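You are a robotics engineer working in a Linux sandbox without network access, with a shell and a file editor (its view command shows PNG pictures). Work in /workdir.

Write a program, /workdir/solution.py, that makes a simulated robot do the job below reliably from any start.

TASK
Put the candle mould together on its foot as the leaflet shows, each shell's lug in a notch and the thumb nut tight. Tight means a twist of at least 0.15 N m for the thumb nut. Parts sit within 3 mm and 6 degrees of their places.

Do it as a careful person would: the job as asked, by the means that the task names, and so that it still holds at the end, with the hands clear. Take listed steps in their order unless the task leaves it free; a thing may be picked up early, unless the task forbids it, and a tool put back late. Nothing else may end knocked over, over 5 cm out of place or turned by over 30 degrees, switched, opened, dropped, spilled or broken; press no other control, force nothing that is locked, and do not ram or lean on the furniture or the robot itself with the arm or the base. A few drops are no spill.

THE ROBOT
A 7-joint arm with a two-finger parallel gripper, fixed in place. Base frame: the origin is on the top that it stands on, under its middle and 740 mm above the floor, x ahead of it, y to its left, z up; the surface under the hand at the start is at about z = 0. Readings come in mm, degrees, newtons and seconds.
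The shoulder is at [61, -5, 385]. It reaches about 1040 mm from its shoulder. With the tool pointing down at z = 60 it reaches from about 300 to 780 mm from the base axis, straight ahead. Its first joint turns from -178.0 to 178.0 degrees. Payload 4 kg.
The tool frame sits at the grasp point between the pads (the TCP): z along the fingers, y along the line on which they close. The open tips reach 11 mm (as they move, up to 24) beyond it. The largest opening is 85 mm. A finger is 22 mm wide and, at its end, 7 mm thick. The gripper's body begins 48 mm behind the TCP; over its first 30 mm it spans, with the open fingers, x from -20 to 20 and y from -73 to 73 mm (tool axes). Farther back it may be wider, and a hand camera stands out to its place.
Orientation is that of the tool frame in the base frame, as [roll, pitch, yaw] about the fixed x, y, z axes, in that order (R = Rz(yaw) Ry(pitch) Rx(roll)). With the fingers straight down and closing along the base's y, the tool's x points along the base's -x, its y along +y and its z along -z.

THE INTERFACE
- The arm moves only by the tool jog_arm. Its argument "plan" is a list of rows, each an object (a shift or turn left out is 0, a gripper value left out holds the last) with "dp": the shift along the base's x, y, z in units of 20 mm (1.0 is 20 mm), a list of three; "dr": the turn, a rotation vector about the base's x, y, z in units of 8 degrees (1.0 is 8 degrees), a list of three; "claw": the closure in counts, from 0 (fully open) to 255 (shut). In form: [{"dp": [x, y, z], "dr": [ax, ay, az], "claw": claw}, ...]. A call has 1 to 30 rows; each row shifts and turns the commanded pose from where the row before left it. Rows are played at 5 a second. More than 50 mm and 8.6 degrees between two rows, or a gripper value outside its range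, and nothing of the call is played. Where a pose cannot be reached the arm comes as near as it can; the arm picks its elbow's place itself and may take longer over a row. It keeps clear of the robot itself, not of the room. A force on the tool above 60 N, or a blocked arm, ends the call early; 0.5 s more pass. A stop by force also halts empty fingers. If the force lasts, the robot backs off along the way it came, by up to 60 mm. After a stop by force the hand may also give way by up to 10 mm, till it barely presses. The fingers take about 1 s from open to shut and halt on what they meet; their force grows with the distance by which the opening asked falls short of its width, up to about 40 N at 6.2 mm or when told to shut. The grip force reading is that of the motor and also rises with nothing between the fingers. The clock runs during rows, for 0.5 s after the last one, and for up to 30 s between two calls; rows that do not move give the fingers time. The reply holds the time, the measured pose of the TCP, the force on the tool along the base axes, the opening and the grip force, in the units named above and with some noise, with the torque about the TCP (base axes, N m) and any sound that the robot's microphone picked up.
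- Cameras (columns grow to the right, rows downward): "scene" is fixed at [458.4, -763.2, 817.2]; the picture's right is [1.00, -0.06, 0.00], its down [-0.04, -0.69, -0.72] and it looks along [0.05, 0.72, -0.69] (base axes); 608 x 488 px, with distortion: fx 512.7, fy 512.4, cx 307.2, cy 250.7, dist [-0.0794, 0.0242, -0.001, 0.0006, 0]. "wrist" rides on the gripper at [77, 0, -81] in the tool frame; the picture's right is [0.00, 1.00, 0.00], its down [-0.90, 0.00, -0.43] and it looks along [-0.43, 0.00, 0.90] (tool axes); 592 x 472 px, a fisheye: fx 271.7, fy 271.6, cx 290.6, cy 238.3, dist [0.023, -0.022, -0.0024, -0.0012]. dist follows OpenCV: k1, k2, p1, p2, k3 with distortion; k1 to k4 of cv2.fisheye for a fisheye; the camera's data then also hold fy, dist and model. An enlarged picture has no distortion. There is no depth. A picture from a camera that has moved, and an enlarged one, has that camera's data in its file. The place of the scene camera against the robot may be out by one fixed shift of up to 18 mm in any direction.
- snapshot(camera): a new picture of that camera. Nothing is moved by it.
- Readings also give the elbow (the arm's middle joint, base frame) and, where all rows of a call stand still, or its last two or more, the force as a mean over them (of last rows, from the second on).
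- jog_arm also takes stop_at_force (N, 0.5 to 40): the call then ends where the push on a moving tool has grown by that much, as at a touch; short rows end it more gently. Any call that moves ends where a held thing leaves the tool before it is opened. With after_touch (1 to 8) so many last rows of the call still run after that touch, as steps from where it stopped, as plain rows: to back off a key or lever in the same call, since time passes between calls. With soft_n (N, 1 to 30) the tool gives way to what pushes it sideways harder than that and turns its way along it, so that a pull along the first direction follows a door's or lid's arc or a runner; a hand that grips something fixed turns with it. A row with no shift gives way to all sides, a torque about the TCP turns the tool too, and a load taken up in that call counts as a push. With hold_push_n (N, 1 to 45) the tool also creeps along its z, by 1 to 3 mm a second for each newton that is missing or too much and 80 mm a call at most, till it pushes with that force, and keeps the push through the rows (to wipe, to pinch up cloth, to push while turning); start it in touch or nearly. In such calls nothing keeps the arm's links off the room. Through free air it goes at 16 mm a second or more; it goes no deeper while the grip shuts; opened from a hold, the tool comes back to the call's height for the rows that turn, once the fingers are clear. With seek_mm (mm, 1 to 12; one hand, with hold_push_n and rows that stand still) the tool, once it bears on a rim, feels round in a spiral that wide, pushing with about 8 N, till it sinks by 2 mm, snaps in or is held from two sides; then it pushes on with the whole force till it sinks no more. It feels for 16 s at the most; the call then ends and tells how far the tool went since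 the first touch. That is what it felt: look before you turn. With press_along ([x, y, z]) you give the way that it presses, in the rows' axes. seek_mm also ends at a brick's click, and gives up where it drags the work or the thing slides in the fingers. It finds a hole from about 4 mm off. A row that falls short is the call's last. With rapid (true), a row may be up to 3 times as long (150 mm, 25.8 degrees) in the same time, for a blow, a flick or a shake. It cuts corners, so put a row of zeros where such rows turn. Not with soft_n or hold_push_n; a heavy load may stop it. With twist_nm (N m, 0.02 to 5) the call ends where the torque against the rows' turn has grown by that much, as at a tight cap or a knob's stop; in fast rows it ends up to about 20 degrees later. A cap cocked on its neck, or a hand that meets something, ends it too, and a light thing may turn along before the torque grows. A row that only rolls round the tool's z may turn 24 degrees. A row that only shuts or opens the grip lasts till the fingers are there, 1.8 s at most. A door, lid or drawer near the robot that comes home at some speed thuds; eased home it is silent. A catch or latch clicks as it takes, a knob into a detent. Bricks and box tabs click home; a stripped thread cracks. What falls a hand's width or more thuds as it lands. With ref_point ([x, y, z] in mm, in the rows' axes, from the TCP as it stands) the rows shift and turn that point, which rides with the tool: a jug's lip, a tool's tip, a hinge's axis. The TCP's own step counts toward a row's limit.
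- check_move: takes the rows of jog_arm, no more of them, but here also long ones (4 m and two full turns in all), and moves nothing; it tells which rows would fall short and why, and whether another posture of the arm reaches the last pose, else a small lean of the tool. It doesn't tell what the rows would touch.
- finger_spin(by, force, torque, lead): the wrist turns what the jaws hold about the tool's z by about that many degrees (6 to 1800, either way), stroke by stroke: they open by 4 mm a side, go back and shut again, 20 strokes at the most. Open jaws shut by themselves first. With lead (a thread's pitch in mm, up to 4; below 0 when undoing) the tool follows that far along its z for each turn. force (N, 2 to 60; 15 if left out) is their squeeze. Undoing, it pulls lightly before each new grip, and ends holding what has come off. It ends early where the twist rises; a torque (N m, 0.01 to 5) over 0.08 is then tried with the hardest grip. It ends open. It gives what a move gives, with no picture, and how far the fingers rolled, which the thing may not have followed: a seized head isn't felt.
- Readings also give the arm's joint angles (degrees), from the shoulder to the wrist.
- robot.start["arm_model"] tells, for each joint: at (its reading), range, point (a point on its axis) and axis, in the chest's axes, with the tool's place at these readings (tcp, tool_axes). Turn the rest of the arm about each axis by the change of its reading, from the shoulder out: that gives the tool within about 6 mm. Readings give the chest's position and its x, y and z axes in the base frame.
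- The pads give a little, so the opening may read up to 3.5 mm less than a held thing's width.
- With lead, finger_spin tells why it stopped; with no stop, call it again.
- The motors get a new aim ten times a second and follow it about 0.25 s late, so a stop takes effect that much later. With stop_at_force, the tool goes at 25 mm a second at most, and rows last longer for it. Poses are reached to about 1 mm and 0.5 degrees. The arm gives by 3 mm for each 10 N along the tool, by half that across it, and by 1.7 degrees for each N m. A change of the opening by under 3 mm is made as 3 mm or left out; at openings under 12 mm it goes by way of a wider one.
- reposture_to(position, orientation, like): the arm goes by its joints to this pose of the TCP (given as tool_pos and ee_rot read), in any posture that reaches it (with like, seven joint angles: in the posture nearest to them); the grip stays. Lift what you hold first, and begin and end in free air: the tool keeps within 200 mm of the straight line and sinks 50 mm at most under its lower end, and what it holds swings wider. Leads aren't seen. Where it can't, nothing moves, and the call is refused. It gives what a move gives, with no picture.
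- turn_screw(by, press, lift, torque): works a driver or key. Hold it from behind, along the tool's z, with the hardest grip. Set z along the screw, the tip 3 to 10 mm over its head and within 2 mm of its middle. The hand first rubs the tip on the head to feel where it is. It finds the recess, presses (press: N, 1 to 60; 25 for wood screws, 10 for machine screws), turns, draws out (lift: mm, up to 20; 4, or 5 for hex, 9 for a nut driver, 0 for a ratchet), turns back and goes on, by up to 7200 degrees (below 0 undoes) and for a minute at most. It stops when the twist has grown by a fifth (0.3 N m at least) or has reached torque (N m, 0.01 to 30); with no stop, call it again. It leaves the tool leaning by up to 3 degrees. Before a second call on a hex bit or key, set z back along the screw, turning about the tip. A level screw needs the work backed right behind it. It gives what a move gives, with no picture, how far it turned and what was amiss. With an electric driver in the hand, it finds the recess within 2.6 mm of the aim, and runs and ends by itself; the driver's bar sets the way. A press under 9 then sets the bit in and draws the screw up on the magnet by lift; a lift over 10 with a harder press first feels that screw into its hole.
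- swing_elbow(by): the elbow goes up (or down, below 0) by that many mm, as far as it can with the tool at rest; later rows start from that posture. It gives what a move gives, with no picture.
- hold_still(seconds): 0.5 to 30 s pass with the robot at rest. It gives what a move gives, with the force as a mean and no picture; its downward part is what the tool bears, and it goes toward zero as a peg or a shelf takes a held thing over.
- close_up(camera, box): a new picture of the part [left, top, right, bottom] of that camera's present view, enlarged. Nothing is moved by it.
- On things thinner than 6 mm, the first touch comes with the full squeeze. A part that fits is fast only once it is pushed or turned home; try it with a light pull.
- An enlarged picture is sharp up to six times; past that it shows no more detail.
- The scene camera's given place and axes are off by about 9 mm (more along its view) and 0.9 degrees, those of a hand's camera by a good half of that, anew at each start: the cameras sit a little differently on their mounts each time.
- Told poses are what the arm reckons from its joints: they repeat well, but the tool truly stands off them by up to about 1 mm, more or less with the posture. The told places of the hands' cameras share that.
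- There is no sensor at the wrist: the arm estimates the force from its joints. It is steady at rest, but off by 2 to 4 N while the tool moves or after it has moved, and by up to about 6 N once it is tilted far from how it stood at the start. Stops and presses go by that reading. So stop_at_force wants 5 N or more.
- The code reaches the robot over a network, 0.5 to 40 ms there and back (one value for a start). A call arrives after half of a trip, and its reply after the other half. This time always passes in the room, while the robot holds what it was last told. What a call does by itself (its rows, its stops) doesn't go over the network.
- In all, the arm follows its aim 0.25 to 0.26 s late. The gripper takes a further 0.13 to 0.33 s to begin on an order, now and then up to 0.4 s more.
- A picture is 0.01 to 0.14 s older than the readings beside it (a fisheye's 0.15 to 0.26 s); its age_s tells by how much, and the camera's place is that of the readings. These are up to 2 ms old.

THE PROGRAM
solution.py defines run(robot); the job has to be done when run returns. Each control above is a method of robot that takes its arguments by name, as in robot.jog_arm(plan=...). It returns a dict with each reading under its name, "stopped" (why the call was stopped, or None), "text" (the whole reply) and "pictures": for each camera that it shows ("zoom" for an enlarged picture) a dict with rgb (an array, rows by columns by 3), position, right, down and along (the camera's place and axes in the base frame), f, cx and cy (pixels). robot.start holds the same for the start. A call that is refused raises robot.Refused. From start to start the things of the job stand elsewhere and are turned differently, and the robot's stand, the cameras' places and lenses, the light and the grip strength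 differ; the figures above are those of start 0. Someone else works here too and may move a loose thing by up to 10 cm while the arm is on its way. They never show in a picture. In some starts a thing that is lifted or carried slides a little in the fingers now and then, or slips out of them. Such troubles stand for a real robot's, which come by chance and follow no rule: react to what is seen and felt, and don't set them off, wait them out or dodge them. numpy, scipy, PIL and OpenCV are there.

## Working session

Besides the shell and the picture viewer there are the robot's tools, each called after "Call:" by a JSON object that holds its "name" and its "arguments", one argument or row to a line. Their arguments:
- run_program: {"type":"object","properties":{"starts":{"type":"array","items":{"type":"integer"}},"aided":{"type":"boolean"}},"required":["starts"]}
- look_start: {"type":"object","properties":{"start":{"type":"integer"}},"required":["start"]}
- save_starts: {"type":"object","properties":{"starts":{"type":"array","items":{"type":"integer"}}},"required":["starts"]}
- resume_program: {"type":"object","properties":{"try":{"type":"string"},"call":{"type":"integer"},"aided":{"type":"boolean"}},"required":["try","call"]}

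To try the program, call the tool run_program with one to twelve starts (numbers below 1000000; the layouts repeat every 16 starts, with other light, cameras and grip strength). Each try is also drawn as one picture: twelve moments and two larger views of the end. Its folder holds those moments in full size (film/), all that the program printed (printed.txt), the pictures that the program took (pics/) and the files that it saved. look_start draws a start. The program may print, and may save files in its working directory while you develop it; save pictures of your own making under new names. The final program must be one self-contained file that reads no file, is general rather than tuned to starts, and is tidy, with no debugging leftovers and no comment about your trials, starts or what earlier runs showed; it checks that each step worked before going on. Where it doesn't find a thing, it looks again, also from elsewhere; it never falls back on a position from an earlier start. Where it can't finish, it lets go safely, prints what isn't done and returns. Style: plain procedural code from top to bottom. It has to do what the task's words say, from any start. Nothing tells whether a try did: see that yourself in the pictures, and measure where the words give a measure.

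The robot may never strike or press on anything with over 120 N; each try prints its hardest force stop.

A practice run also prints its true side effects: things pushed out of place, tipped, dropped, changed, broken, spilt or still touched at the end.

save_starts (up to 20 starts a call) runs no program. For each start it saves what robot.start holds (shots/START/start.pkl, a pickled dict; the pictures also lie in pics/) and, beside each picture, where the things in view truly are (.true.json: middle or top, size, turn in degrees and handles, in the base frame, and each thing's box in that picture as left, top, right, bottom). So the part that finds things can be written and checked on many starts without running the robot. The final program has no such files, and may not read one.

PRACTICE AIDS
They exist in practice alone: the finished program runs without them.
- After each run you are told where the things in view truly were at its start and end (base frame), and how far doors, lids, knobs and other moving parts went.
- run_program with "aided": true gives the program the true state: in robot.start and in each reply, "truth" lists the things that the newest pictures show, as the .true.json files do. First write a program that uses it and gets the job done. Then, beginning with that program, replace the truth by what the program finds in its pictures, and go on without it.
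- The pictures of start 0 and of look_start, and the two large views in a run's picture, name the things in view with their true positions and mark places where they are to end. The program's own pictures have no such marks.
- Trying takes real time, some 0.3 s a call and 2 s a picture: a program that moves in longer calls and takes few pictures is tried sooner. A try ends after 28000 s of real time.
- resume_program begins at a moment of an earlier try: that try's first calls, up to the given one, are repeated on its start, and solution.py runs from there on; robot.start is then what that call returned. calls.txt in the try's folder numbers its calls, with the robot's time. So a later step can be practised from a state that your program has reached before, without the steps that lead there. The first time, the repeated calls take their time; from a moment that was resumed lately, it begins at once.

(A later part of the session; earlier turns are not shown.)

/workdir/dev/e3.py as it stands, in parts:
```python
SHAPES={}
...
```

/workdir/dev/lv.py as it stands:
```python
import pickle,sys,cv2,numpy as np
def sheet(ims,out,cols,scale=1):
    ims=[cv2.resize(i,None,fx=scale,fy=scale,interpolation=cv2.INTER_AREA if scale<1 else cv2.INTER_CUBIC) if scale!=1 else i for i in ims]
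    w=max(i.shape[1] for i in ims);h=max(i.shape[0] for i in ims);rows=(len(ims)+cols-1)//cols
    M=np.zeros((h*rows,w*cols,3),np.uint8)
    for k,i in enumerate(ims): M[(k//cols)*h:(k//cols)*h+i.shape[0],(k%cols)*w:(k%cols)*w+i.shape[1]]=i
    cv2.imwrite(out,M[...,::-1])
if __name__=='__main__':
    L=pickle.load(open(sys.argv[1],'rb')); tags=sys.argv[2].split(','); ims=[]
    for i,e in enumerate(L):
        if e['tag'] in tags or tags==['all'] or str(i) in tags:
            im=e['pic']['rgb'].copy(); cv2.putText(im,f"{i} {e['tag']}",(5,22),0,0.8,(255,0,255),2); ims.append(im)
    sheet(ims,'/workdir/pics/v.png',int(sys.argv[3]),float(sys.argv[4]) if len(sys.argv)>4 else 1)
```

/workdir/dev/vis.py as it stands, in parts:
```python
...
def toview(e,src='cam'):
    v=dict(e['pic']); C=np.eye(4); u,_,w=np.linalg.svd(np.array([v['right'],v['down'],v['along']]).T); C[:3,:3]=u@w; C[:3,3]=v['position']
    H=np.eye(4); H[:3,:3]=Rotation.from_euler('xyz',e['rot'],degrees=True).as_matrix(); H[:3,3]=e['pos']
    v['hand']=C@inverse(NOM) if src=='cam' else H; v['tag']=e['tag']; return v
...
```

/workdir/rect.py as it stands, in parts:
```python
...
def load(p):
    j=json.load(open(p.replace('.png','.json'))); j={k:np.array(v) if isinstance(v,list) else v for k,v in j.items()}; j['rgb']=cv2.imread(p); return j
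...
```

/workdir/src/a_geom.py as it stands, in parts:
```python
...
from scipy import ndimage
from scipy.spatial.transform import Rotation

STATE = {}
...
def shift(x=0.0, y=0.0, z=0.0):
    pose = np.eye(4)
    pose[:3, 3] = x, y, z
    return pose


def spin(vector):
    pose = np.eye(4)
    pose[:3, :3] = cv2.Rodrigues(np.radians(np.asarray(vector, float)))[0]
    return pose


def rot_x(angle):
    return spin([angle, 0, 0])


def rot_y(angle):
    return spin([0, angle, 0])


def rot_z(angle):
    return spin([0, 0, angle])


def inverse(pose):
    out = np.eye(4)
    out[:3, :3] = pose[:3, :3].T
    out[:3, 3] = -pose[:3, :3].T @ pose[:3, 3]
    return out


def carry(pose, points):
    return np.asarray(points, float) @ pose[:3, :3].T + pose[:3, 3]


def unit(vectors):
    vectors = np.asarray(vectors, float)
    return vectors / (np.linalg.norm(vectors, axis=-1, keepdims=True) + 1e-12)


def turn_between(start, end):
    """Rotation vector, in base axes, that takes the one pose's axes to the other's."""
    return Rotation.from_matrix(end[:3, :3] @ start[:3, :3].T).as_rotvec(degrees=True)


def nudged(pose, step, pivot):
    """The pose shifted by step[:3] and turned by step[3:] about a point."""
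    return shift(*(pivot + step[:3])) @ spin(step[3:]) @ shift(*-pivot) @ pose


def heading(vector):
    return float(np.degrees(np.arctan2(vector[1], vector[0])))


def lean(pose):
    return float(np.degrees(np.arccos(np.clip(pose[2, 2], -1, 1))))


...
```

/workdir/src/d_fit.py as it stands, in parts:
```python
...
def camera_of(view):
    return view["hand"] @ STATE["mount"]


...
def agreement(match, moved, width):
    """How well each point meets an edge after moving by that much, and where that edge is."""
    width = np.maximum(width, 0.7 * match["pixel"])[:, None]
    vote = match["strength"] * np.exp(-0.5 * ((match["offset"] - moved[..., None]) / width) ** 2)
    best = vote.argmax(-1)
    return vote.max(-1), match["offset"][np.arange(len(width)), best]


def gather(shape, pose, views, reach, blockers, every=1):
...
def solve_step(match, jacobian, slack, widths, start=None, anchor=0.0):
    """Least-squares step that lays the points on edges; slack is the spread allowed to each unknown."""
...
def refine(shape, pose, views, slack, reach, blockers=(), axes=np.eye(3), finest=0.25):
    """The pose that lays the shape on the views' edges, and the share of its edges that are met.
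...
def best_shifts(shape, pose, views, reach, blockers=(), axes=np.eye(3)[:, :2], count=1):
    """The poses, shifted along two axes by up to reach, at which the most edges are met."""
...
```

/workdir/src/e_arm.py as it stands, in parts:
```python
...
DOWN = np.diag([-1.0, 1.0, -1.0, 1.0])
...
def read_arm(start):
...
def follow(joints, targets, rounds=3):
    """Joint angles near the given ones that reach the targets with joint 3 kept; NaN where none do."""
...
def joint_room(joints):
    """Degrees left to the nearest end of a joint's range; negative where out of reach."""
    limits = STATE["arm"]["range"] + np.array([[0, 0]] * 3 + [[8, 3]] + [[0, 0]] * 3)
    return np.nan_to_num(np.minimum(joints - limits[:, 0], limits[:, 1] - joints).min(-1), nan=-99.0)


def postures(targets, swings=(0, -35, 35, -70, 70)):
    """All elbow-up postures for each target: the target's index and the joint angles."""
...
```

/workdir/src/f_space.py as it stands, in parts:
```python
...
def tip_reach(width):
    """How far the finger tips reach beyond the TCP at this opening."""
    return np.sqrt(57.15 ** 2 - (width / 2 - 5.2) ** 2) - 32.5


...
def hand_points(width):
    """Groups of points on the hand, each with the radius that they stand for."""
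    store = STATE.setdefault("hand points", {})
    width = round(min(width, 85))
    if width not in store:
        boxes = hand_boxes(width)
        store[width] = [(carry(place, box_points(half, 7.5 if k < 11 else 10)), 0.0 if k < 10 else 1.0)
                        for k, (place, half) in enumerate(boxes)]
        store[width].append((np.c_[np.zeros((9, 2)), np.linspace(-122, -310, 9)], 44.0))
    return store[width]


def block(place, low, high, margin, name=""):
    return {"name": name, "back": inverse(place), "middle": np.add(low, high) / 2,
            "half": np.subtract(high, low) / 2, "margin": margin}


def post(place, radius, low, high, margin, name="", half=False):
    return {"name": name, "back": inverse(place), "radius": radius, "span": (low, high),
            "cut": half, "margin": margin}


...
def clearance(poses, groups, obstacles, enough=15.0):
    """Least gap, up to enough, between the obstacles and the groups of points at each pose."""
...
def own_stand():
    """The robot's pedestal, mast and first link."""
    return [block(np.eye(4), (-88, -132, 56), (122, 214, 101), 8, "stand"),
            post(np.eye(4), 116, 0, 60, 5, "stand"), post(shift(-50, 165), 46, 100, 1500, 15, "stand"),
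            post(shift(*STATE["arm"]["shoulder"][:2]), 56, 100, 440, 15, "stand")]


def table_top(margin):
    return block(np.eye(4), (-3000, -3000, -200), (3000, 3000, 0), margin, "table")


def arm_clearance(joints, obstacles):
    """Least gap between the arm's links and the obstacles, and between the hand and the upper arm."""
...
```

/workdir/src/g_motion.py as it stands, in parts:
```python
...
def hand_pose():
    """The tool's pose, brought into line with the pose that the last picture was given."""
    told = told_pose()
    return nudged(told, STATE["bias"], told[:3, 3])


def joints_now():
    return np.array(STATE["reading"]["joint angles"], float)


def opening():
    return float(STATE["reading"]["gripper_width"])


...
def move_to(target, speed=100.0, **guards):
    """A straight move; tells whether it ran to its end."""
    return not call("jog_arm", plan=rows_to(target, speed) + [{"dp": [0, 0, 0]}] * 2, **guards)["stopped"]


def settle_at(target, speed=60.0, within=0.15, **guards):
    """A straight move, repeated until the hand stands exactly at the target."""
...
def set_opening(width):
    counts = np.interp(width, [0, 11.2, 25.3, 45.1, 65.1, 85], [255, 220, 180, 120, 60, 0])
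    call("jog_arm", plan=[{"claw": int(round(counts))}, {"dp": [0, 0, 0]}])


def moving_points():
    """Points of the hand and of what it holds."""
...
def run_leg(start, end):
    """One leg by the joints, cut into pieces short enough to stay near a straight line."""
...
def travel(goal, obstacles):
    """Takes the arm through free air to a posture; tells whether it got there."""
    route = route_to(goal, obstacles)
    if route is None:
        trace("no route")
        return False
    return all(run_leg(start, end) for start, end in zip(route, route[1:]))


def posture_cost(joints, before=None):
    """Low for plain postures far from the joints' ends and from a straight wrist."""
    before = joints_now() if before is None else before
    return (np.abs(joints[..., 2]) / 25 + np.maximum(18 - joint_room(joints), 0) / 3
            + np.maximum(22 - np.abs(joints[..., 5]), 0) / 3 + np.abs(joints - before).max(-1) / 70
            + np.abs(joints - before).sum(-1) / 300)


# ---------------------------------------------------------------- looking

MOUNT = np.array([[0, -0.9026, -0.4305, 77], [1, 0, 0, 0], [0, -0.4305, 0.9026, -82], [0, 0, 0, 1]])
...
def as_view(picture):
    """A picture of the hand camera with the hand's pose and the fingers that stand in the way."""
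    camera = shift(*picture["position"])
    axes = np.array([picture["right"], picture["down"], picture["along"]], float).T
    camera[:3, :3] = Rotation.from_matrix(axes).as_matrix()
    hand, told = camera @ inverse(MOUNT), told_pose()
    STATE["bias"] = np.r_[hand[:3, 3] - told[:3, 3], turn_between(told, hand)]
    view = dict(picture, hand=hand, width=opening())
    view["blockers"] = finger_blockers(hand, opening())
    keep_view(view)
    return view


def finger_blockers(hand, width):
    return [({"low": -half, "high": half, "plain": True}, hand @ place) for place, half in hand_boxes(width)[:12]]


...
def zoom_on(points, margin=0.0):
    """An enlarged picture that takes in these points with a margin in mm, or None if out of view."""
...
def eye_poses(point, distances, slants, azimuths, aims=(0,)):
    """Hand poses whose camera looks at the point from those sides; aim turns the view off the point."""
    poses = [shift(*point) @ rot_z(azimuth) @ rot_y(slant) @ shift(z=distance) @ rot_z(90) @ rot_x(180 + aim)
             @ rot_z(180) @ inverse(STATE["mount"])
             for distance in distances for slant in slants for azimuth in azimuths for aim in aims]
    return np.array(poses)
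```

```bash
cd /workdir && cat > src/h_plan.py <<'EOF'


# ---------------------------------------------------------------- planning grasps

def bodies(name, pose):
    """A thing as simple obstacles."""
    margin = 0.3 if name in STATE["fitted"] else 3.0
    if name == "foot":
        return [block(pose, (-58, -58, 0), (58, 58, 13.6), 2, name), post(pose, 31, 0, SOCKET_TOP, 0.5, name),
                post(pose, 2.5, 0, ROD_TIP, 3, name)]
    if name == "wick bar":
        return [block(pose, (-36, -9, 0), (36, 9, 9), margin, name)]
    if name in PARTS:
        return [post(pose, *step, margin, name, SHAPES[name]["half"]) for step in PARTS[name]["hull"]]
    if name == "leaflet":
        return [block(pose @ shift(y=-96) @ rot_x(-28), (-210, -2, 0), (210, 4, 302), 12, name),
                block(pose, (-210, -96, 0), (210, 96, 4), 4, name)]
    rims = [((-105, 95, 0), (105, 100, 9)), ((100, -100, 0), (105, 100, 9))]
    return [block(pose, (-105, -100, 0), (105, 100, 5), -0.5, "table")] + [
        block(pose @ rot_z(turn), *rim, 0.5, name) for rim in rims for turn in (0, 180)]


def obstacles(*left_out):
    found = own_stand() + [table_top(STATE["level"] - 0.5)] + STATE["clutter"]
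    for name, pose in STATE["places"].items():
        if name not in left_out:
            found += bodies(name, pose)
    return found


def grasp_pose(height, tilt, width, turn=0.0, aside=0.0):
    """Tool pose in a part's frame with the part's axis crossing the pads at that height, 9 mm from their tips."""
    return shift(aside, 0, height) @ rot_z(turn) @ rot_y(tilt) @ DOWN @ shift(z=9 - tip_reach(width - 2))


def grasps(name):
    """Ways to hold a part; final marks those with which it may be fitted."""
    found = []

    def add(low, tilt, width, turn=0.0, aside=0.0, cost=0.0, final=True):
        height = low + 11 * abs(np.sin(np.radians(tilt))) + 9 * abs(np.cos(np.radians(tilt)))
        found.append({"tool": grasp_pose(height, tilt, width, turn, aside), "width": width, "final": final,
                      "open": min(width + 16, 85), "cost": cost + abs(tilt) / 30})

    width = PARTS[name]["width"]
    for tilt in (0, 15, 30, 45, 58, 64, 70, -15, -30):
        if "shell" in name:
            for turn in (0, 180):
                add(88, tilt, width, turn, final=name == "first shell")
                if tilt == 0:
                    add(90, 0, width, turn, aside=13, cost=0.5)
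        elif name == "wick bar":
            add(2, tilt, width)
            add(2, tilt, 72, 90, cost=2)
        else:
            low = {"plug": 11, "thumb nut": 4.5, "collar": 4}.get(name, 2.2)
            add(low, tilt, width, final=name != "thumb nut" or tilt == 0)
    return found


def twins(name, pose):
    """The poses in which the part looks the same as in this one."""
    step = 360 if "shell" in name else 180 if name == "wick bar" else 15
    return np.array([pose @ rot_z(angle) for angle in range(0, 360, step)])


def seat_poses(name):
    """The poses in which a part may end."""
    seat = STATE["places"]["foot"] @ shift(z=PARTS[name]["seat"])
    if name == "first shell":
        return np.array([seat, seat @ rot_z(180)])
    if name == "second shell":
        taken = STATE["places"]["first shell"][:3, 0] @ seat[:3, 0] > 0
        return np.array([seat @ rot_z(180 if taken else 0)])
    return twins(name, seat)


def shifted(poses, offsets):
    poses = poses.copy()
    poses[..., :3, 3] += offsets
    return poses


def lifting_stops(hand, sideways):
    """Shifts that lead from a grasp on the table out into free air, upwards or first sideways."""
    back = -hand[:3, 2] * [1, 1, 0]
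    rise = max(135 - hand[2, 3], 55)
    if sideways:
        return np.array([[0, 0, 0], [0, 0, 10], 90 * unit(back) + [0, 0, 22], 110 * unit(back) + [0, 0, rise]])
    return np.array([[0, 0, 0], [0, 0, 10], [0, 0, 28], 60 * back + [0, 0, rise]])


def fitting_stops(name, seat, hand):
    """Shifts from a part's seat: where it is let go, lined up, over the rod, and two from which to look."""
    part = PARTS[name]
    out = 4 * seat[:3, 0] if "shell" in name else np.zeros(3)
    above = ROD_TIP + 8 - part["seat"]
    stops = [[0, 0, 7.5 if name == "plug" else 0], out + [0, 0, part["entry"] - part["seat"]], out + [0, 0, above]]
    tip = carry(STATE["places"]["foot"], [0, 0, ROD_TIP])
    for side in (45, -45):
        look = tip - carry(hand, [35, side, 120])
        stops.append([look[0], look[1], max(look[2], above + 4)])
    return np.array(stops, float)


def open_ways(hands, parts, stops, hand_groups, part_groups, around):
    """Postures in which the hand and the part can run through the stops.

    Gives for each the index of its pose, its joints at the last stop and its cost.
    """
    ground = [body for body in around if body["name"] == "table"]
    rest = [body for body in around if body["name"] != "table"]
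    index = np.flatnonzero(clearance(shifted(hands, stops[:, 0]), hand_groups, ground, 1.0) >= 0)
    gaps = np.full(len(hands), 10.0)
    for leg in range(stops.shape[1] - 1):
        way = stops[:, leg + 1] - stops[:, leg]
        for share in np.linspace(0, 1, 2 + int(np.linalg.norm(way, axis=1).max() / 12))[min(leg, 1):]:
            offsets = (stops[:, leg] + share * way)[index]
            gaps[index] = np.minimum(gaps[index], clearance(shifted(hands[index], offsets), hand_groups, rest, 10.0))
            if part_groups and leg > 1:
                gaps[index] = np.minimum(gaps[index], 2 + clearance(shifted(parts[index], offsets), part_groups, rest))
            index = index[gaps[index] >= 0]
    if not len(index):
        return index, np.zeros((0, 7)), np.zeros(0)
    which, joints = postures(shifted(hands[index], stops[index, 0]))
    index, cost = index[which], np.zeros(len(which))
    for leg in range(stops.shape[1]):
        if len(index):
            joints = follow(joints, shifted(hands[index], stops[index, leg]), 5)
            good = joint_room(joints) > 2
            good[good] = arm_clearance(joints[good], around) > 0
            index, joints, cost = index[good], joints[good], np.maximum(cost[good], strain(joints[good]))
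    return index, joints, cost + (10 - gaps[index]) / 4


def picking_ways(name, poses, grasp):
    """Ways to take the part from, or set it down in, any of these poses."""
    hands = poses @ grasp["tool"]
    styles = [(k, sideways) for k, hand in enumerate(hands) for sideways in (False, True)
              if hand[2, 2] < 0.05 and (not sideways or hand[2, 2] > -0.8)]
    if not styles:
        return []
    index = np.array([k for k, _ in styles])
    stops = np.array([lifting_stops(hands[k], sideways) for k, sideways in styles])
    groups = hand_points(grasp["open"]) + hand_points(grasp["width"])[0:6:5]
    found = open_ways(hands[index], poses[index], stops, groups, [(SHAPES[name]["edges"][::8, :3], 0.0)], obstacles(name))
    return [{"part": poses[index[k]], "stops": stops[k], "joints": joints, "cost": cost + styles[k][1]}
            for k, joints, cost in zip(*found)]


def fitting_ways(name, grasp):
    """Ways to bring the part to its seat on the foot."""
    seats = seat_poses(name)
    hands = seats @ grasp["tool"]
    stops = np.array([fitting_stops(name, seat, hand) for seat, hand in zip(seats, hands)])
    groups = hand_points(grasp["open"]) + hand_points(grasp["width"])[0:6:5]
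    found = open_ways(hands, seats, stops, groups, [], obstacles(name))
    return [{"part": seats[k], "stops": stops[k], "joints": joints, "cost": cost} for k, joints, cost in zip(*found)]


def best_pair(picks, drops):
    """The cheapest pick and drop that go together, and their cost."""
    starts, ends = (np.array([way["joints"] for way in ways]) for ways in (picks, drops))
    cost = (np.array([way["cost"] for way in picks])[:, None] + np.array([way["cost"] for way in drops])
            + distance(starts, joints_now())[:, None] + distance(starts[:, None], ends[None]))
    first, second = np.unravel_index(cost.argmin(), cost.shape)
    return cost[first, second], picks[first], drops[second]


def direct_plan(name):
    """The best way to take a part and fit it with one grasp, or None."""
    best = None
    for grasp in sorted(grasps(name), key=lambda grasp: grasp["cost"]):
        if not grasp["final"] or (best and best["cost"] < grasp["cost"] + 3):
            continue
        drops = fitting_ways(name, grasp)
        picks = picking_ways(name, twins(name, STATE["places"][name]), grasp) if drops else []
        if picks:
            cost, pick, drop = best_pair(picks, drops)
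            if not best or cost + grasp["cost"] < best["cost"]:
                best = {"cost": cost + grasp["cost"], "grasp": grasp, "pick": pick, "drop": drop}
    return best
EOF
python3 - <<'EOF'
p='/workdir/src/g_motion.py'; s=open(p).read()
a=s.index("def posture_cost"); b=s.index("# ---------------------------------------------------------------- looking")
s=s[:a]+'''def strain(joints):
    """Low for plain postures far from the joints' ends and from a straight wrist."""
    return (np.abs(joints[..., 2]) / 30 + np.maximum(18 - joint_room(joints), 0) / 3
            + np.maximum(22 - np.abs(joints[..., 5]), 0) / 3)


def distance(joints, others):
    """What it costs to go from one posture to another."""
    return np.abs(joints - others).max(-1) / 90 + np.abs(joints - others).sum(-1) / 400


'''+s[b:]
s+='''

def go_to_look(point, ranges, slants, azimuths, gap=12.0):
    """Takes the camera to the handiest of these places that is free; tells whether there was one."""
    around = obstacles()
    hands = eye_poses(point, ranges, slants, azimuths, (0, 10, 20, -10, -20))
    hands = hands[clearance(hands, moving_points(), around, gap) >= gap]
    joints = postures(hands)[1] if len(hands) else np.zeros((0, 7))
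    joints = joints[arm_clearance(joints, around) > 0] if len(joints) else joints
    for k in np.argsort(strain(joints) + distance(joints, joints_now()))[:4]:
        if travel(joints[k], around):
            return True
    return False
'''
s=s.replace("""    return all(run_leg(start, end) for start, end in zip(route, route[1:]))
""","""    if not all(run_leg(start, end) for start, end in zip(route, route[1:])):
        return False
    call("hold_still", seconds=0.5)
    return True
""")
open(p,'w').write(s)
EOF
cat > src/i_see.py <<'EOF'


# ---------------------------------------------------------------- measuring

UPRIGHT = (6, 6, 1.5, 0.2, 0.2, 4)


def blockers_for(name):
    """The other parts near a part, which may hide some of it."""
    here = STATE["places"][name][:3, 3]
    held = STATE["held"][0] if STATE["held"] else None
    return [(SHAPES[other], pose) for other, pose in STATE["places"].items()
            if other not in (name, held) and other in SHAPES and np.linalg.norm(pose[:3, 3] - here) < 220]


def corners(name, pose):
    low, high = SHAPES[name]["low"], SHAPES[name]["high"]
    return carry(pose, np.stack(np.meshgrid(*zip(low, high)), -1).reshape(-1, 3))


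def zoom_on_foot(margin=8.0):
    marks = [[0, 0, ROD_TIP], [45, 0, 13], [-45, 0, 13], [0, 45, 13], [0, -45, 13]]
    return zoom_on(carry(STATE["places"]["foot"], marks), margin)


def move_foot(pose):
    """Notes a new pose for the foot, and so for all that is fitted on it."""
    change = pose @ inverse(STATE["places"]["foot"])
    for name in ["foot"] + STATE["fitted"]:
        STATE["places"][name] = change @ STATE["places"][name]


def foot_in_view(view, reach):
    """The foot's pose as this one view alone tells it, and how well it fits."""
    camera = camera_of(view)
    way = unit(carry(STATE["places"]["foot"], [0, 0, 40]) - camera[:3, 3])
    across = unit(np.cross(way, camera[:3, 1]))
    starts = best_shifts(SHAPES["foot"], STATE["places"]["foot"], [view], reach,
                         axes=np.c_[across, np.cross(way, across)], count=3)
    fits = [refine(SHAPES["foot"], start, [view], (15, 15, 15, 0.7, 0.7, 3), 3.0, finest=0.35) for start in starts]
    return max(fits, key=lambda fit: fit[1])


def align_mount(sights):
    """Sets the camera's mount and the foot's pose so that all sights of the foot agree."""
    marks = np.array([[0, 0, ROD_TIP], [0, 0, 90], [40, 0, 22], [-40, 0, 22], [0, 40, 22], [0, -40, 22]])
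    foot = STATE["places"]["foot"]

    def unpack(x):
        return MOUNT @ shift(*x[:3]) @ spin(x[3:6]), foot @ shift(*x[6:9]) @ rot_z(x[9])

    def misses(x):
        mount, pose = unpack(x)
        rays = [unit(carry(inverse(view["hand"] @ mount) @ pose, marks)) - unit(carry(seen, marks)) for view, seen in sights]
        return np.r_[np.ravel(rays) / 0.002, x[:3] / 6, x[3:6] / 0.6, (pose[2, 3] - 0.8) / 1.0]

    STATE["mount"], STATE["places"]["foot"] = unpack(least_squares(misses, np.zeros(10), loss="soft_l1").x)


def polish_mount(views):
    """Refines the camera's mount and the foot's pose together on the views' edges; gives the share met."""
    shape = SHAPES["foot"]
    for width in (1.0, 0.6, 0.4, 0.25):
        foot = STATE["places"]["foot"]
        match = gather(shape, foot, views, 2.5 * width, ())
        jacobian = np.c_[match["by_pose"], match["by_mount"]]
        step = solve_step(match, jacobian, (3, 3, 1, 0.01, 0.01, 2, 2, 2, 2, 0.3, 0.3, 0.3), [width] * 6)
        STATE["places"]["foot"] = nudged(foot, step[:6], carry(foot, shape["middle"]))
        STATE["mount"] = STATE["mount"] @ shift(*step[6:9]) @ spin(step[9:])
    return float(agreement(match, jacobian @ step, 0.25)[0].mean())


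def calibrate():
    """Looks at the foot from several sides, and so finds how the camera sits on the hand."""
    sights = []
    for span, slant, side in ((330, 15, 0), (300, 40, 90), (220, 50, 110), (210, 52, 180), (320, 45, 210),
                              (220, 45, 270), (230, 25, 340)):
        point = carry(STATE["places"]["foot"], [0, 0, 80])
        if not go_to_look(point, [span], [slant], heading(point) + side + np.arange(-40, 41, 10), 25):
            continue
        view = zoom_on_foot(25)
        pose, score = foot_in_view(view, 30 if len(sights) < 3 else 12)
        trace("calibration view", span, slant, side, score, pose[:3, 3])
        if score > 0.3:
            sights.append((view, inverse(camera_of(view)) @ pose))
            align_mount(sights)
    if len(sights) < 3:
        return False
    views = [view for view, _ in sights]
    score = polish_mount(views)
    foot = STATE["places"]["foot"]
    fits = [refine(SHAPES["foot"], foot @ rot_z(turn), views, (0.3, 0.3, 0.3, 0.01, 0.01, 1), 0.5) for turn in (0, 90)]
    STATE["places"]["foot"] = max(fits, key=lambda fit: fit[1])[0]
    STATE["level"] = STATE["places"]["foot"][2, 3]
    trace("calibrated", score, [f[1] for f in fits], STATE["mount"][:3, 3], turn_between(MOUNT, STATE["mount"]), STATE["places"]["foot"][:3, 3], heading(STATE["places"]["foot"][:3, 0]))
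    return score > 0.3
EOF
sed -i 's/^from scipy.spatial.transform import Rotation/from scipy.optimize import least_squares\nfrom scipy.spatial.transform import Rotation/' src/a_geom.py
cat > dev/hooks.py <<'EOF'

import pickle as _pk, time as _tm
_LOG=[]; _T0=_tm.process_time()
def _r(x):
    if isinstance(x,(np.ndarray,float,np.floating)): return np.round(x,2).tolist()
    if isinstance(x,(list,tuple)): return [_r(y) for y in x]
    return x
def trace(*a):
    print('[%.0f c%d cpu%.0f]'%(STATE['reading']['time'],STATE.get('calls',0),_tm.process_time()-_T0),*[_r(x) for x in a],flush=True)
_call=call
def call(name,**k):
    r=_call(name,**k); STATE['calls']=STATE.get('calls',0)+1
    if r.get('stopped'): trace('STOPPED',name,r['stopped'])
    if 'sound' in r or 'heard' in r.get('text',''): trace('TEXT',[l for l in r['text'].split('\n') if 'sound' in l or 'heard' in l])
    return r
def keep_view(view):
    _LOG.append({'pic':{k:v for k,v in view.items() if k not in('blockers','slopes')},'tag':STATE.get('tag',''),'pos':STATE['reading']['tool_pos'],'rot':STATE['reading']['ee_rot'],'q':STATE['reading']['joint angles'],'mount':STATE['mount'].copy(),'t':STATE['reading']['time'],'places':dict(STATE['places']),'held':STATE['held'],'calls':STATE.get('calls',0)})
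def save_log(): _pk.dump(_LOG,open('log.pkl','wb'))
def save_state(tag):
    _pk.dump({k:v for k,v in STATE.items() if k not in('robot','hand points','lens','reading')},open('state_%s.pkl'%tag,'wb')); trace('saved',tag)
def begin(robot):
    STATE.clear(); STATE.update(robot=robot,reading=robot.start,held=None,bias=np.zeros(6),mount=MOUNT.copy(),places={},fitted=[],clutter=[],level=0.0)
    if 'arm_model' in robot.start: STATE['lens']=robot.start['pictures']['wrist']; read_arm(robot.start)
def truth_pose(t): return shift(t['centre'][0],t['centre'][1],t['foot_top_z'][0])@rot_z(t['yaw'])
_NAMES={'mould foot':'foot','seal plug':'plug','wide blue band':'blue band','narrow yellow band':'yellow band','pouring collar':'collar','wick bar':'wick bar','thumb nut':'thumb nut','candle mould leaflet':'leaflet'}
def truth_world(truth):
    P=STATE['places']
    for t in truth:
        n=t['name']
        if 'size' not in t: STATE['clutter'].append(post(shift(*t['centre'][:2]),110,0,110,0,'shirt')); continue
        if n=='mould shell': P['second shell' if 'first shell' in P else 'first shell']=truth_pose(t)@shift(-15)
        elif 'tray' in n: P['tray 2' if 'tray 1' in P else 'tray 1']=truth_pose(t)
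        elif n in _NAMES: P[_NAMES[n]]=truth_pose(t)
        else: print('unknown',t)
EOF
cat > dev/load.py <<'EOF'
import glob as _g, json, time
for _f in sorted(_g.glob('/workdir/src/[a-z]_*.py'))+['/workdir/dev/hooks.py','/workdir/dev/vis.py']: exec(compile(open(_f).read(),_f,'exec'))
NOM=MOUNT
def trace(*a): print(*[_r(x) for x in a],flush=True)
def logview(e):
    v=toview(e); v['blockers']=finger_blockers(v['hand'],e['pic'].get('width',e.get('w',85)))
    if e.get('held'): v['blockers']=v['blockers']+[(SHAPES[e['held'][0]],v['hand']@e['held'][1])]
    return v
class FakeRobot: pass
def fake(s):
    r=FakeRobot(); r.start=pickle.load(open(f'/workdir/shots/{s}/start.pkl','rb')); begin(r); return r
def all_truth(s):
    out={}
    for k in range(s%16,64,16):
        for cam in('scene','wrist'):
            f=f'/workdir/shots/{k}/pics/000_{cam}.true.json'
            if os.path.exists(f):
                for t in json.load(open(f))['things']: out.setdefault((t['name'],round(t['centre'][0]/20),round(t['centre'][1]/20)),t)
    return list(out.values())
EOF
cat > dev/p1.py <<'EOF'
exec(open('/workdir/dev/load.py').read())
for s in map(int,sys.argv[1:]):
    fake(s); truth_world(all_truth(s)); out=[]
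    print('layout',s,[k for k in STATE['places'] if k not in PARTS],len(STATE['clutter']))
    for n in PARTS:
        if n not in STATE['places']: print('  missing',n); continue
        t=time.time(); p=direct_plan(n)
        if p: print('  %-12s cost %.1f tilt %.0f w %.0f aside %.0f pick %.1f drop %.1f'%(n,p['cost'],180-lean(p['grasp']['tool']),p['grasp']['width'],p['grasp']['tool'][0,3],p['pick']['cost'],p['drop']['cost']),np.round(p['pick']['joints']).astype(int),np.round(p['drop']['joints']).astype(int),'%.1fs'%(time.time()-t))
        else: print('  %-12s NONE %.1fs'%(n,time.time()-t),STATE['places'][n][:3,3])
        STATE['places'][n]=p['drop']['part'] if p else seat_poses(n)[0]; STATE['fitted'].append(n)
EOF
python3 dev/p1.py 9 1
```

```text
layout 9 ['foot', 'leaflet', 'tray 1', 'tray 2'] 0
  plug         cost 6.5 tilt 30 w 39 aside 7 pick 0.0 drop 2.2 [  24   47    0  101   58   32 -116] [-54  28   0 112 149 -59 -42] 2.1s
  first shell  cost 2.5 tilt 15 w 46 aside -3 pick 0.0 drop 0.0 [  31   49    0   78   10   65 -148] [  10   14    0  117   14   59 -136] 1.2s
  second shell cost 10.5 tilt 0 w 46 aside 13 pick 4.0 drop 3.6 [  50   26   35  136  -35   26 -109] [  24    7   35  126   -5   49 -103] 0.4s
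  blue band    cost 6.8 tilt 45 w 60 aside 7 pick 0.1 drop 2.0 [-94  49   0 121 134 -52 -10] [-64  41   0 106 143 -69 -28] 1.6s
  yellow band  cost 5.4 tilt 30 w 56 aside -6 pick 0.0 drop 1.7 [-70  52   0  87   8  70  11] [-36  30   0  99 -11  80 -16] 2.9s
  collar       cost 4.7 tilt 30 w 59 aside -5 pick 0.0 drop 0.9 [-92  46   0 104   1  60   1] [-49  18   0 120 -26  64 -36] 2.3s
  wick bar     cost 5.3 tilt 0 w 18 aside 0 pick 1.2 drop 2.1 [ -69   40   35  117  -40   35 -136] [  -7    7    0  125    0   48 -110] 1.9s
  thumb nut    cost 3.1 tilt 0 w 27 aside 0 pick 0.0 drop 1.0 [  19   56    0   68    0   56 -125] [  -7    7    0  125    0   48 -110] 0.4s
layout 1 ['foot', 'leaflet', 'tray 1', 'tray 2'] 0
  plug         cost 6.4 tilt 30 w 39 aside 7 pick 0.0 drop 3.4 [  40   55    0   81   23   68 -147] [  34   39   35   97   -5   76 -144] 2.3s
  first shell  cost 3.9 tilt 15 w 46 aside 3 pick 0.0 drop 0.0 [ 19  37   0 105   3  52   7] [-29  14   0 117  -8  62 -23] 1.5s
  second shell cost 9.7 tilt 0 w 46 aside 13 pick 1.2 drop 4.8 [  27   64   35   50  -32   74 -145] [-51   3 -35 130   2  48 -42] 0.4s
  blue band    cost 8.2 tilt 45 w 60 aside 7 pick 0.4 drop 2.0 [ -41   53    0  101 -150  -66   18] [  32   42    0  103 -157  -77   18] 2.0s
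  yellow band  cost 5.7 tilt 30 w 56 aside -6 pick 0.0 drop 1.7 [-63  47   0 102  -7  61  -7] [-40  25   0 109 -15  74 -23] 1.4s
  collar       cost 5.4 tilt 30 w 59 aside -5 pick 0.0 drop 0.9 [-87  44   0 110  -2  55  -1] [-49  16   0 123 -26  63 -35] 1.5s
  wick bar     cost 6.5 tilt 15 w 18 aside -4 pick 0.0 drop 2.1 [-102   39    0  115  -22   37  -40] [-29  14   0 117  -8  62 -23] 1.3s
  thumb nut    cost 4.2 tilt 0 w 27 aside 0 pick 0.0 drop 1.5 [  6  51   0  79   0  49 -53] [-16   2   0 131   0  47 -40] 0.2s
```

```bash
cd /workdir && python3 - <<'EOF'
p='/workdir/src/f_space.py'; s=open(p).read()
s=s.replace("0.0 if k < 10 else 1.0)","0.0 if k < 10 else 1.0 if k < 12 else 7.0)")
open(p,'w').write(s)
p='/workdir/src/h_plan.py'; s=open(p).read()
s=s.replace('"cost": cost + abs(tilt) / 30})','"cost": cost + abs(tilt) / 30 + 1.5 * (tilt < 0)})')
open(p,'w').write(s)
p='/workdir/src/g_motion.py'; s=open(p).read()
s=s.replace('''    view["blockers"] = finger_blockers(hand, opening())
''','''    view["blockers"] = finger_blockers(hand, opening())
    if STATE["held"]:
        view["blockers"].append((SHAPES[STATE["held"][0]], hand @ STATE["held"][1]))
''')
open(p,'w').write(s)
EOF
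cat > src/j_work.py <<'EOF'


# ---------------------------------------------------------------- handling the parts

def look_in_hand():
    """Measures anew how the held part sits in the fingers; gives how well it fits the picture."""
    name, place = STATE["held"]
    view = zoom_on(corners(name, hand_pose() @ place), 4)
    view["blockers"].pop()
    hand = view["hand"]
    slack = (3, 0.7, 3, 0.7, 4, 2)
    pose, score = refine(SHAPES[name], hand @ place, [view], slack, 2.0, axes=hand[:3, :3], finest=0.2)
    change = inverse(hand) @ pose
    trace("in hand", name, score, carry(change, SHAPES[name]["middle"]) - carry(place, SHAPES[name]["middle"]), turn_between(place, change), "w", opening(), STATE["reading"]["grasp_force"])
    STATE["held"] = name, change
    return score


def take(name, plan):
    grasp, way = plan["grasp"], plan["pick"]
    STATE["places"][name] = way["part"]
    set_opening(grasp["open"])
    if not travel(way["joints"], obstacles()):
        return False
    views = []
    for stop in way["stops"][:1:-1]:
        if views and not move_to(shift(*stop) @ STATE["places"][name] @ grasp["tool"], 70):
            return False
        views.append(zoom_on(corners(name, STATE["places"][name]), 10))
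        pose, score = refine(SHAPES[name], STATE["places"][name], views, UPRIGHT, 3.0 if len(views) == 1 else 1.0, blockers_for(name))
        trace("part", name, score, pose[:3, 3], heading(pose[:3, 0]))
        STATE["places"][name] = pose
    hand = STATE["places"][name] @ grasp["tool"]
    settle_at(shift(*way["stops"][1]) @ hand, 25, 0.4, stop_at_force=10)
    settle_at(hand, 25, 0.4, stop_at_force=10)
    before = hand_pose()
    set_opening(0)
    trace("gripped", opening(), STATE["reading"]["grasp_force"], STATE["reading"]["wrist_force"])
    STATE["held"] = name, inverse(before) @ STATE["places"][name]
    for stop in way["stops"][2:]:
        move_to(shift(*stop) @ hand, 80)
    look_in_hand()
    return True


def hand_for(part):
    return part @ inverse(STATE["held"][1])


def line_up(name, plan):
    way = plan["drop"]
    seat_on_foot = inverse(STATE["places"]["foot"]) @ way["part"]
    if not travel(way["joints"], obstacles(name)):
        return None
    views = [zoom_on_foot()]
    move_to(shift(*way["stops"][-2] - way["stops"][-1]) @ hand_pose(), 100)
    views.append(zoom_on_foot())
    foot, score = refine(SHAPES["foot"], STATE["places"]["foot"], views, (3, 3, 1, 0.15, 0.15, 1), 1.5, blockers_for("foot"))
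    trace("foot", score, foot[:3, 3], heading(foot[:3, 0]), "tip", carry(foot, [0, 0, ROD_TIP]))
    move_foot(foot)
    seat = foot @ seat_on_foot
    move_to(hand_for(shift(*way["stops"][2]) @ seat), 80)
    if way["stops"][2][2] > way["stops"][1][2] + 5:
        move_to(hand_for(shift(*way["stops"][1]) @ seat), 25, stop_at_force=8)
    look_in_hand()
    return seat
EOF
cat > dev/e4.py <<'EOF'

def lower(seat,z,speed,force=7,off=0):
    ok=move_to(hand_for(seat@shift(off,0,z)),speed,stop_at_force=force)
    now=inverse(seat)@hand_pose()@STATE['held'][1]
    trace('lower',z,ok,now[:3,3],'F',STATE['reading']['wrist_force'],STATE['reading']['wrist_torque']); return ok
def check(name):
    v=zoom_on(corners(name,STATE['places'][name]),12)
    if v is None: return
    p,s=refine(SHAPES[name],STATE['places'][name],[v],(1,1,5,1,1,3),3,blockers_for(name))
    d=inverse(STATE['places']['foot'])@p; trace('CHECK',name,s,d[:3,3],'lean',lean(d),'yaw',heading(d[:3,0]))
def fit_part(name):
    STATE['tag']=name
    plan=direct_plan(name); trace('plan',name,plan['cost'],180-lean(plan['grasp']['tool']),plan['pick']['joints'],plan['drop']['joints'])
    take(name,plan); seat=line_up(name,plan); part=PARTS[name]; e=part['entry']-part['seat']; rel=plan['drop']['stops'][0][2]
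    if 'shell' in name:
        settle_at(hand_for(seat@shift(1.5,0,e-3)),20); settle_at(hand_for(seat@shift(0.3,0,17)),20,stop_at_force=7)
        lower(seat,9,10,off=.2) and lower(seat,0,10,off=.1)
    elif name=='thumb nut':
        settle_at(hand_for(seat@shift(z=e-3)),20); save_state('nut'); lower(seat,7,4,5); zoom_on(corners(name,hand_pose()@STATE['held'][1]),14)
        for k in range(8):
            r=call('finger_spin',by=1800 if k else 360,force=15,torque=0.25,lead=0.8); trace(r['text'])
            zoom_on(carry(STATE['places']['foot'],[0,0,150]),45)
            if 'twist' in r['text'] and k>1 and r['stopped']: break
        STATE['held']=None; move_to(shift(z=60)@hand_pose()); zoom_on_foot(); return
    else:
        settle_at(hand_for(seat@shift(z=e-3)),20)
        zs=[z for z in (e-15,e-35,e-70,rel+12) if z>=rel+12]
        for z in zs+[rel+3,rel]:
            if not lower(seat,z,10 if z>e-20 or z<rel+10 else 25): break
    zoom_on(corners(name,hand_pose()@STATE['held'][1]),14)
    set_opening(plan['grasp']['open']); STATE['held']=None; STATE['places'][name]=seat; STATE['fitted'].append(name)
    H=hand_pose(); move_to(shift(z=20)@H,40); check(name)
    if name=='plug':
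        set_opening(16); tool=plan['grasp']['tool']; t=180-lean(tool)
        ok=move_to(seat@grasp_pose(26.65-12+11*np.sin(np.radians(t))+9*np.cos(np.radians(t)),t,18),8,stop_at_force=20)
        trace('push',ok,(inverse(seat)@hand_pose())[:3,3],STATE['reading']['wrist_force']); move_to(shift(z=20)@H,40); set_opening(plan['grasp']['open']); check(name)
    move_to(shift(z=plan['drop']['stops'][2][2]-rel)@H,80)
    zoom_on_foot(); save_state(name.replace(' ','_'))
def run(robot):
    begin(robot); truth_world(robot.start['truth']); trace(list(STATE['places']))
    try:
        STATE['tag']='cal'; calibrate(); save_state('cal')
        for name in PARTS: fit_part(name)
    finally: save_log()
EOF
cat > build.sh <<'EOF'
#!/bin/bash
# ./build.sh [dev/eN.py]
cd /workdir
if [ -n "$1" ]; then cat src/[a-z]_*.py dev/hooks.py "$@" > solution.py; else cat src/[a-z]_*.py > solution.py; fi
python3 -m py_compile solution.py && wc -l solution.py
EOF
chmod +x build.sh; ./build.sh dev/e4.py; python3 dev/p1.py 9 1 2 | cut -c1-80; python3 -c "
import json
for s in range(16):
    n=set()
    for c in ('scene','wrist'):
        n|={(t['name'],t['centre'][0]) for t in json.load(open(f'shots/{s}/pics/000_{c}.true.json'))['things']}
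    print(s,len(n),end='; ')
"
```

```text
1240 solution.py
layout 9 ['foot', 'leaflet', 'tray 1', 'tray 2'] 0
  plug         cost 7.2 tilt 45 w 39 aside 10 pick 0.1 drop 3.4 [  33   62    0 
  first shell  cost 2.5 tilt 15 w 46 aside -3 pick 0.0 drop 0.0 [  31   49    0 
  second shell cost 10.5 tilt 0 w 46 aside 13 pick 4.0 drop 3.6 [  50   26   35 
  blue band    cost 6.8 tilt 45 w 60 aside 7 pick 0.1 drop 2.0 [-94  49   0 121 
  yellow band  cost 5.8 tilt 15 w 56 aside 3 pick 1.2 drop 2.5 [ -47   45   35  
  collar       cost 4.7 tilt 15 w 59 aside 3 pick 1.2 drop 0.9 [ -68   40   35  
  wick bar     cost 5.3 tilt 0 w 18 aside 0 pick 1.2 drop 2.1 [ -69   40   35  1
  thumb nut    cost 3.1 tilt 0 w 27 aside 0 pick 0.0 drop 1.0 [  19   56    0   
layout 1 ['foot', 'leaflet', 'tray 1', 'tray 2'] 0
  plug         cost 7.0 tilt 45 w 39 aside 10 pick 0.0 drop 3.4 [  50   60    0 
  first shell  cost 5.4 tilt 15 w 46 aside 3 pick 0.0 drop 0.0 [ 19  37   0 105 
  second shell cost 9.7 tilt 0 w 46 aside 13 pick 1.2 drop 4.8 [  27   64   35  
  blue band    cost 8.2 tilt 45 w 60 aside 7 pick 0.4 drop 2.0 [ -41   53    0  
  yellow band  cost 6.7 tilt 15 w 56 aside 3 pick 1.4 drop 2.5 [ -32   41   35  
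  collar       cost 6.2 tilt 30 w 59 aside 5 pick 1.3 drop 1.3 [ -30   44   35  
  wick bar     cost 7.2 tilt 0 w 18 aside 0 pick 1.2 drop 2.9 [-64  38  35 123 -
  thumb nut    cost 4.2 tilt 0 w 27 aside 0 pick 0.0 drop 2.0 [   6   51    0   
layout 2 ['foot', 'tray 1', 'leaflet'] 1
  plug         cost 7.7 tilt 45 w 39 aside 10 pick 0.0 drop 2.2 [ -3  51   0 109
  first shell  cost 2.4 tilt 15 w 46 aside 3 pick 0.0 drop 0.4 [ -1  39   0 103 
  second shell cost 10.9 tilt 0 w 46 aside 13 pick 0.4 drop 6.6 [18 62  0 47  0 
  blue band    cost 8.0 tilt 45 w 60 aside 7 pick 0.0 drop 2.0 [-121   55    0  
  yellow band  cost 6.3 tilt 30 w 56 aside 6 pick 1.2 drop 2.9 [-63  57 -35  89 
  collar       cost 5.4 tilt 15 w 59 aside 3 pick 1.2 drop 0.9 [-96  47 -35 107 
  wick bar     cost 7.9 tilt 15 w 18 aside 4 pick 1.2 drop 2.1 [-140   42  -35  
  thumb nut    cost 9.1 tilt 0 w 27 aside 0 pick 2.3 drop 3.3 [31 56  0 69  0 56
0 11; 1 11; 2 11; 3 11; 4 11; 5 10; 6 11; 7 11; 8 11; 9 11; 10 11; 11 10; 12 11; 13 12; 14 11; 15 11; 
```

```bash
cd /workdir && python3 dev/p1.py 13 4 | cut -c1-80
```

```text
layout 13 ['foot', 'tray 1', 'leaflet', 'tray 2'] 1
  plug         cost 7.3 tilt 45 w 39 aside 10 pick 0.0 drop 3.4 [ -7  59   0  84
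  first shell  cost 4.3 tilt 0 w 46 aside 13 pick 0.0 drop 1.2 [ -6  36   0 106 
  second shell cost 7.8 tilt 0 w 46 aside 13 pick 0.0 drop 4.9 [  6  47   0  80 
  blue band    cost 7.6 tilt 45 w 60 aside 7 pick 0.0 drop 2.0 [-121   57    0  
  yellow band  cost 6.4 tilt 30 w 56 aside 6 pick 0.0 drop 1.7 [-80  39   0 128 
  collar       cost 5.5 tilt 15 w 59 aside 3 pick 1.6 drop 0.9 [-103   48  -35  
  wick bar     cost 8.7 tilt 30 w 18 aside -8 pick 0.0 drop 2.1 [-103   40    0 
  thumb nut    cost 4.1 tilt 0 w 27 aside 0 pick 1.2 drop 1.4 [-23  41 -35 120  
layout 4 ['foot', 'tray 1', 'leaflet', 'tray 2'] 1
  plug         cost 6.9 tilt 45 w 39 aside 10 pick 0.0 drop 3.4 [ -6  56   0  93
  first shell  cost 1.9 tilt 0 w 46 aside 0 pick 0.0 drop 0.8 [ 23  52   0  70  
  second shell cost 4.9 tilt 0 w 46 aside 13 pick 0.0 drop 2.7 [28 51  0 72  0 5
  blue band    cost 8.7 tilt 45 w 60 aside 7 pick 1.5 drop 3.1 [-97  64 -35  86 
  yellow band  cost 5.5 tilt 30 w 56 aside 6 pick 0.0 drop 1.7 [-94  54   0  83 
  collar       cost 6.3 tilt 0 w 59 aside 0 pick 2.2 drop 0.9 [-71  35  35 132 -
  wick bar     cost 6.7 tilt 15 w 18 aside 4 pick 0.8 drop 2.1 [-96  40   0 110 
  thumb nut    cost 2.0 tilt 0 w 27 aside 0 pick 0.0 drop 1.0 [  7  54   0  73  
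```

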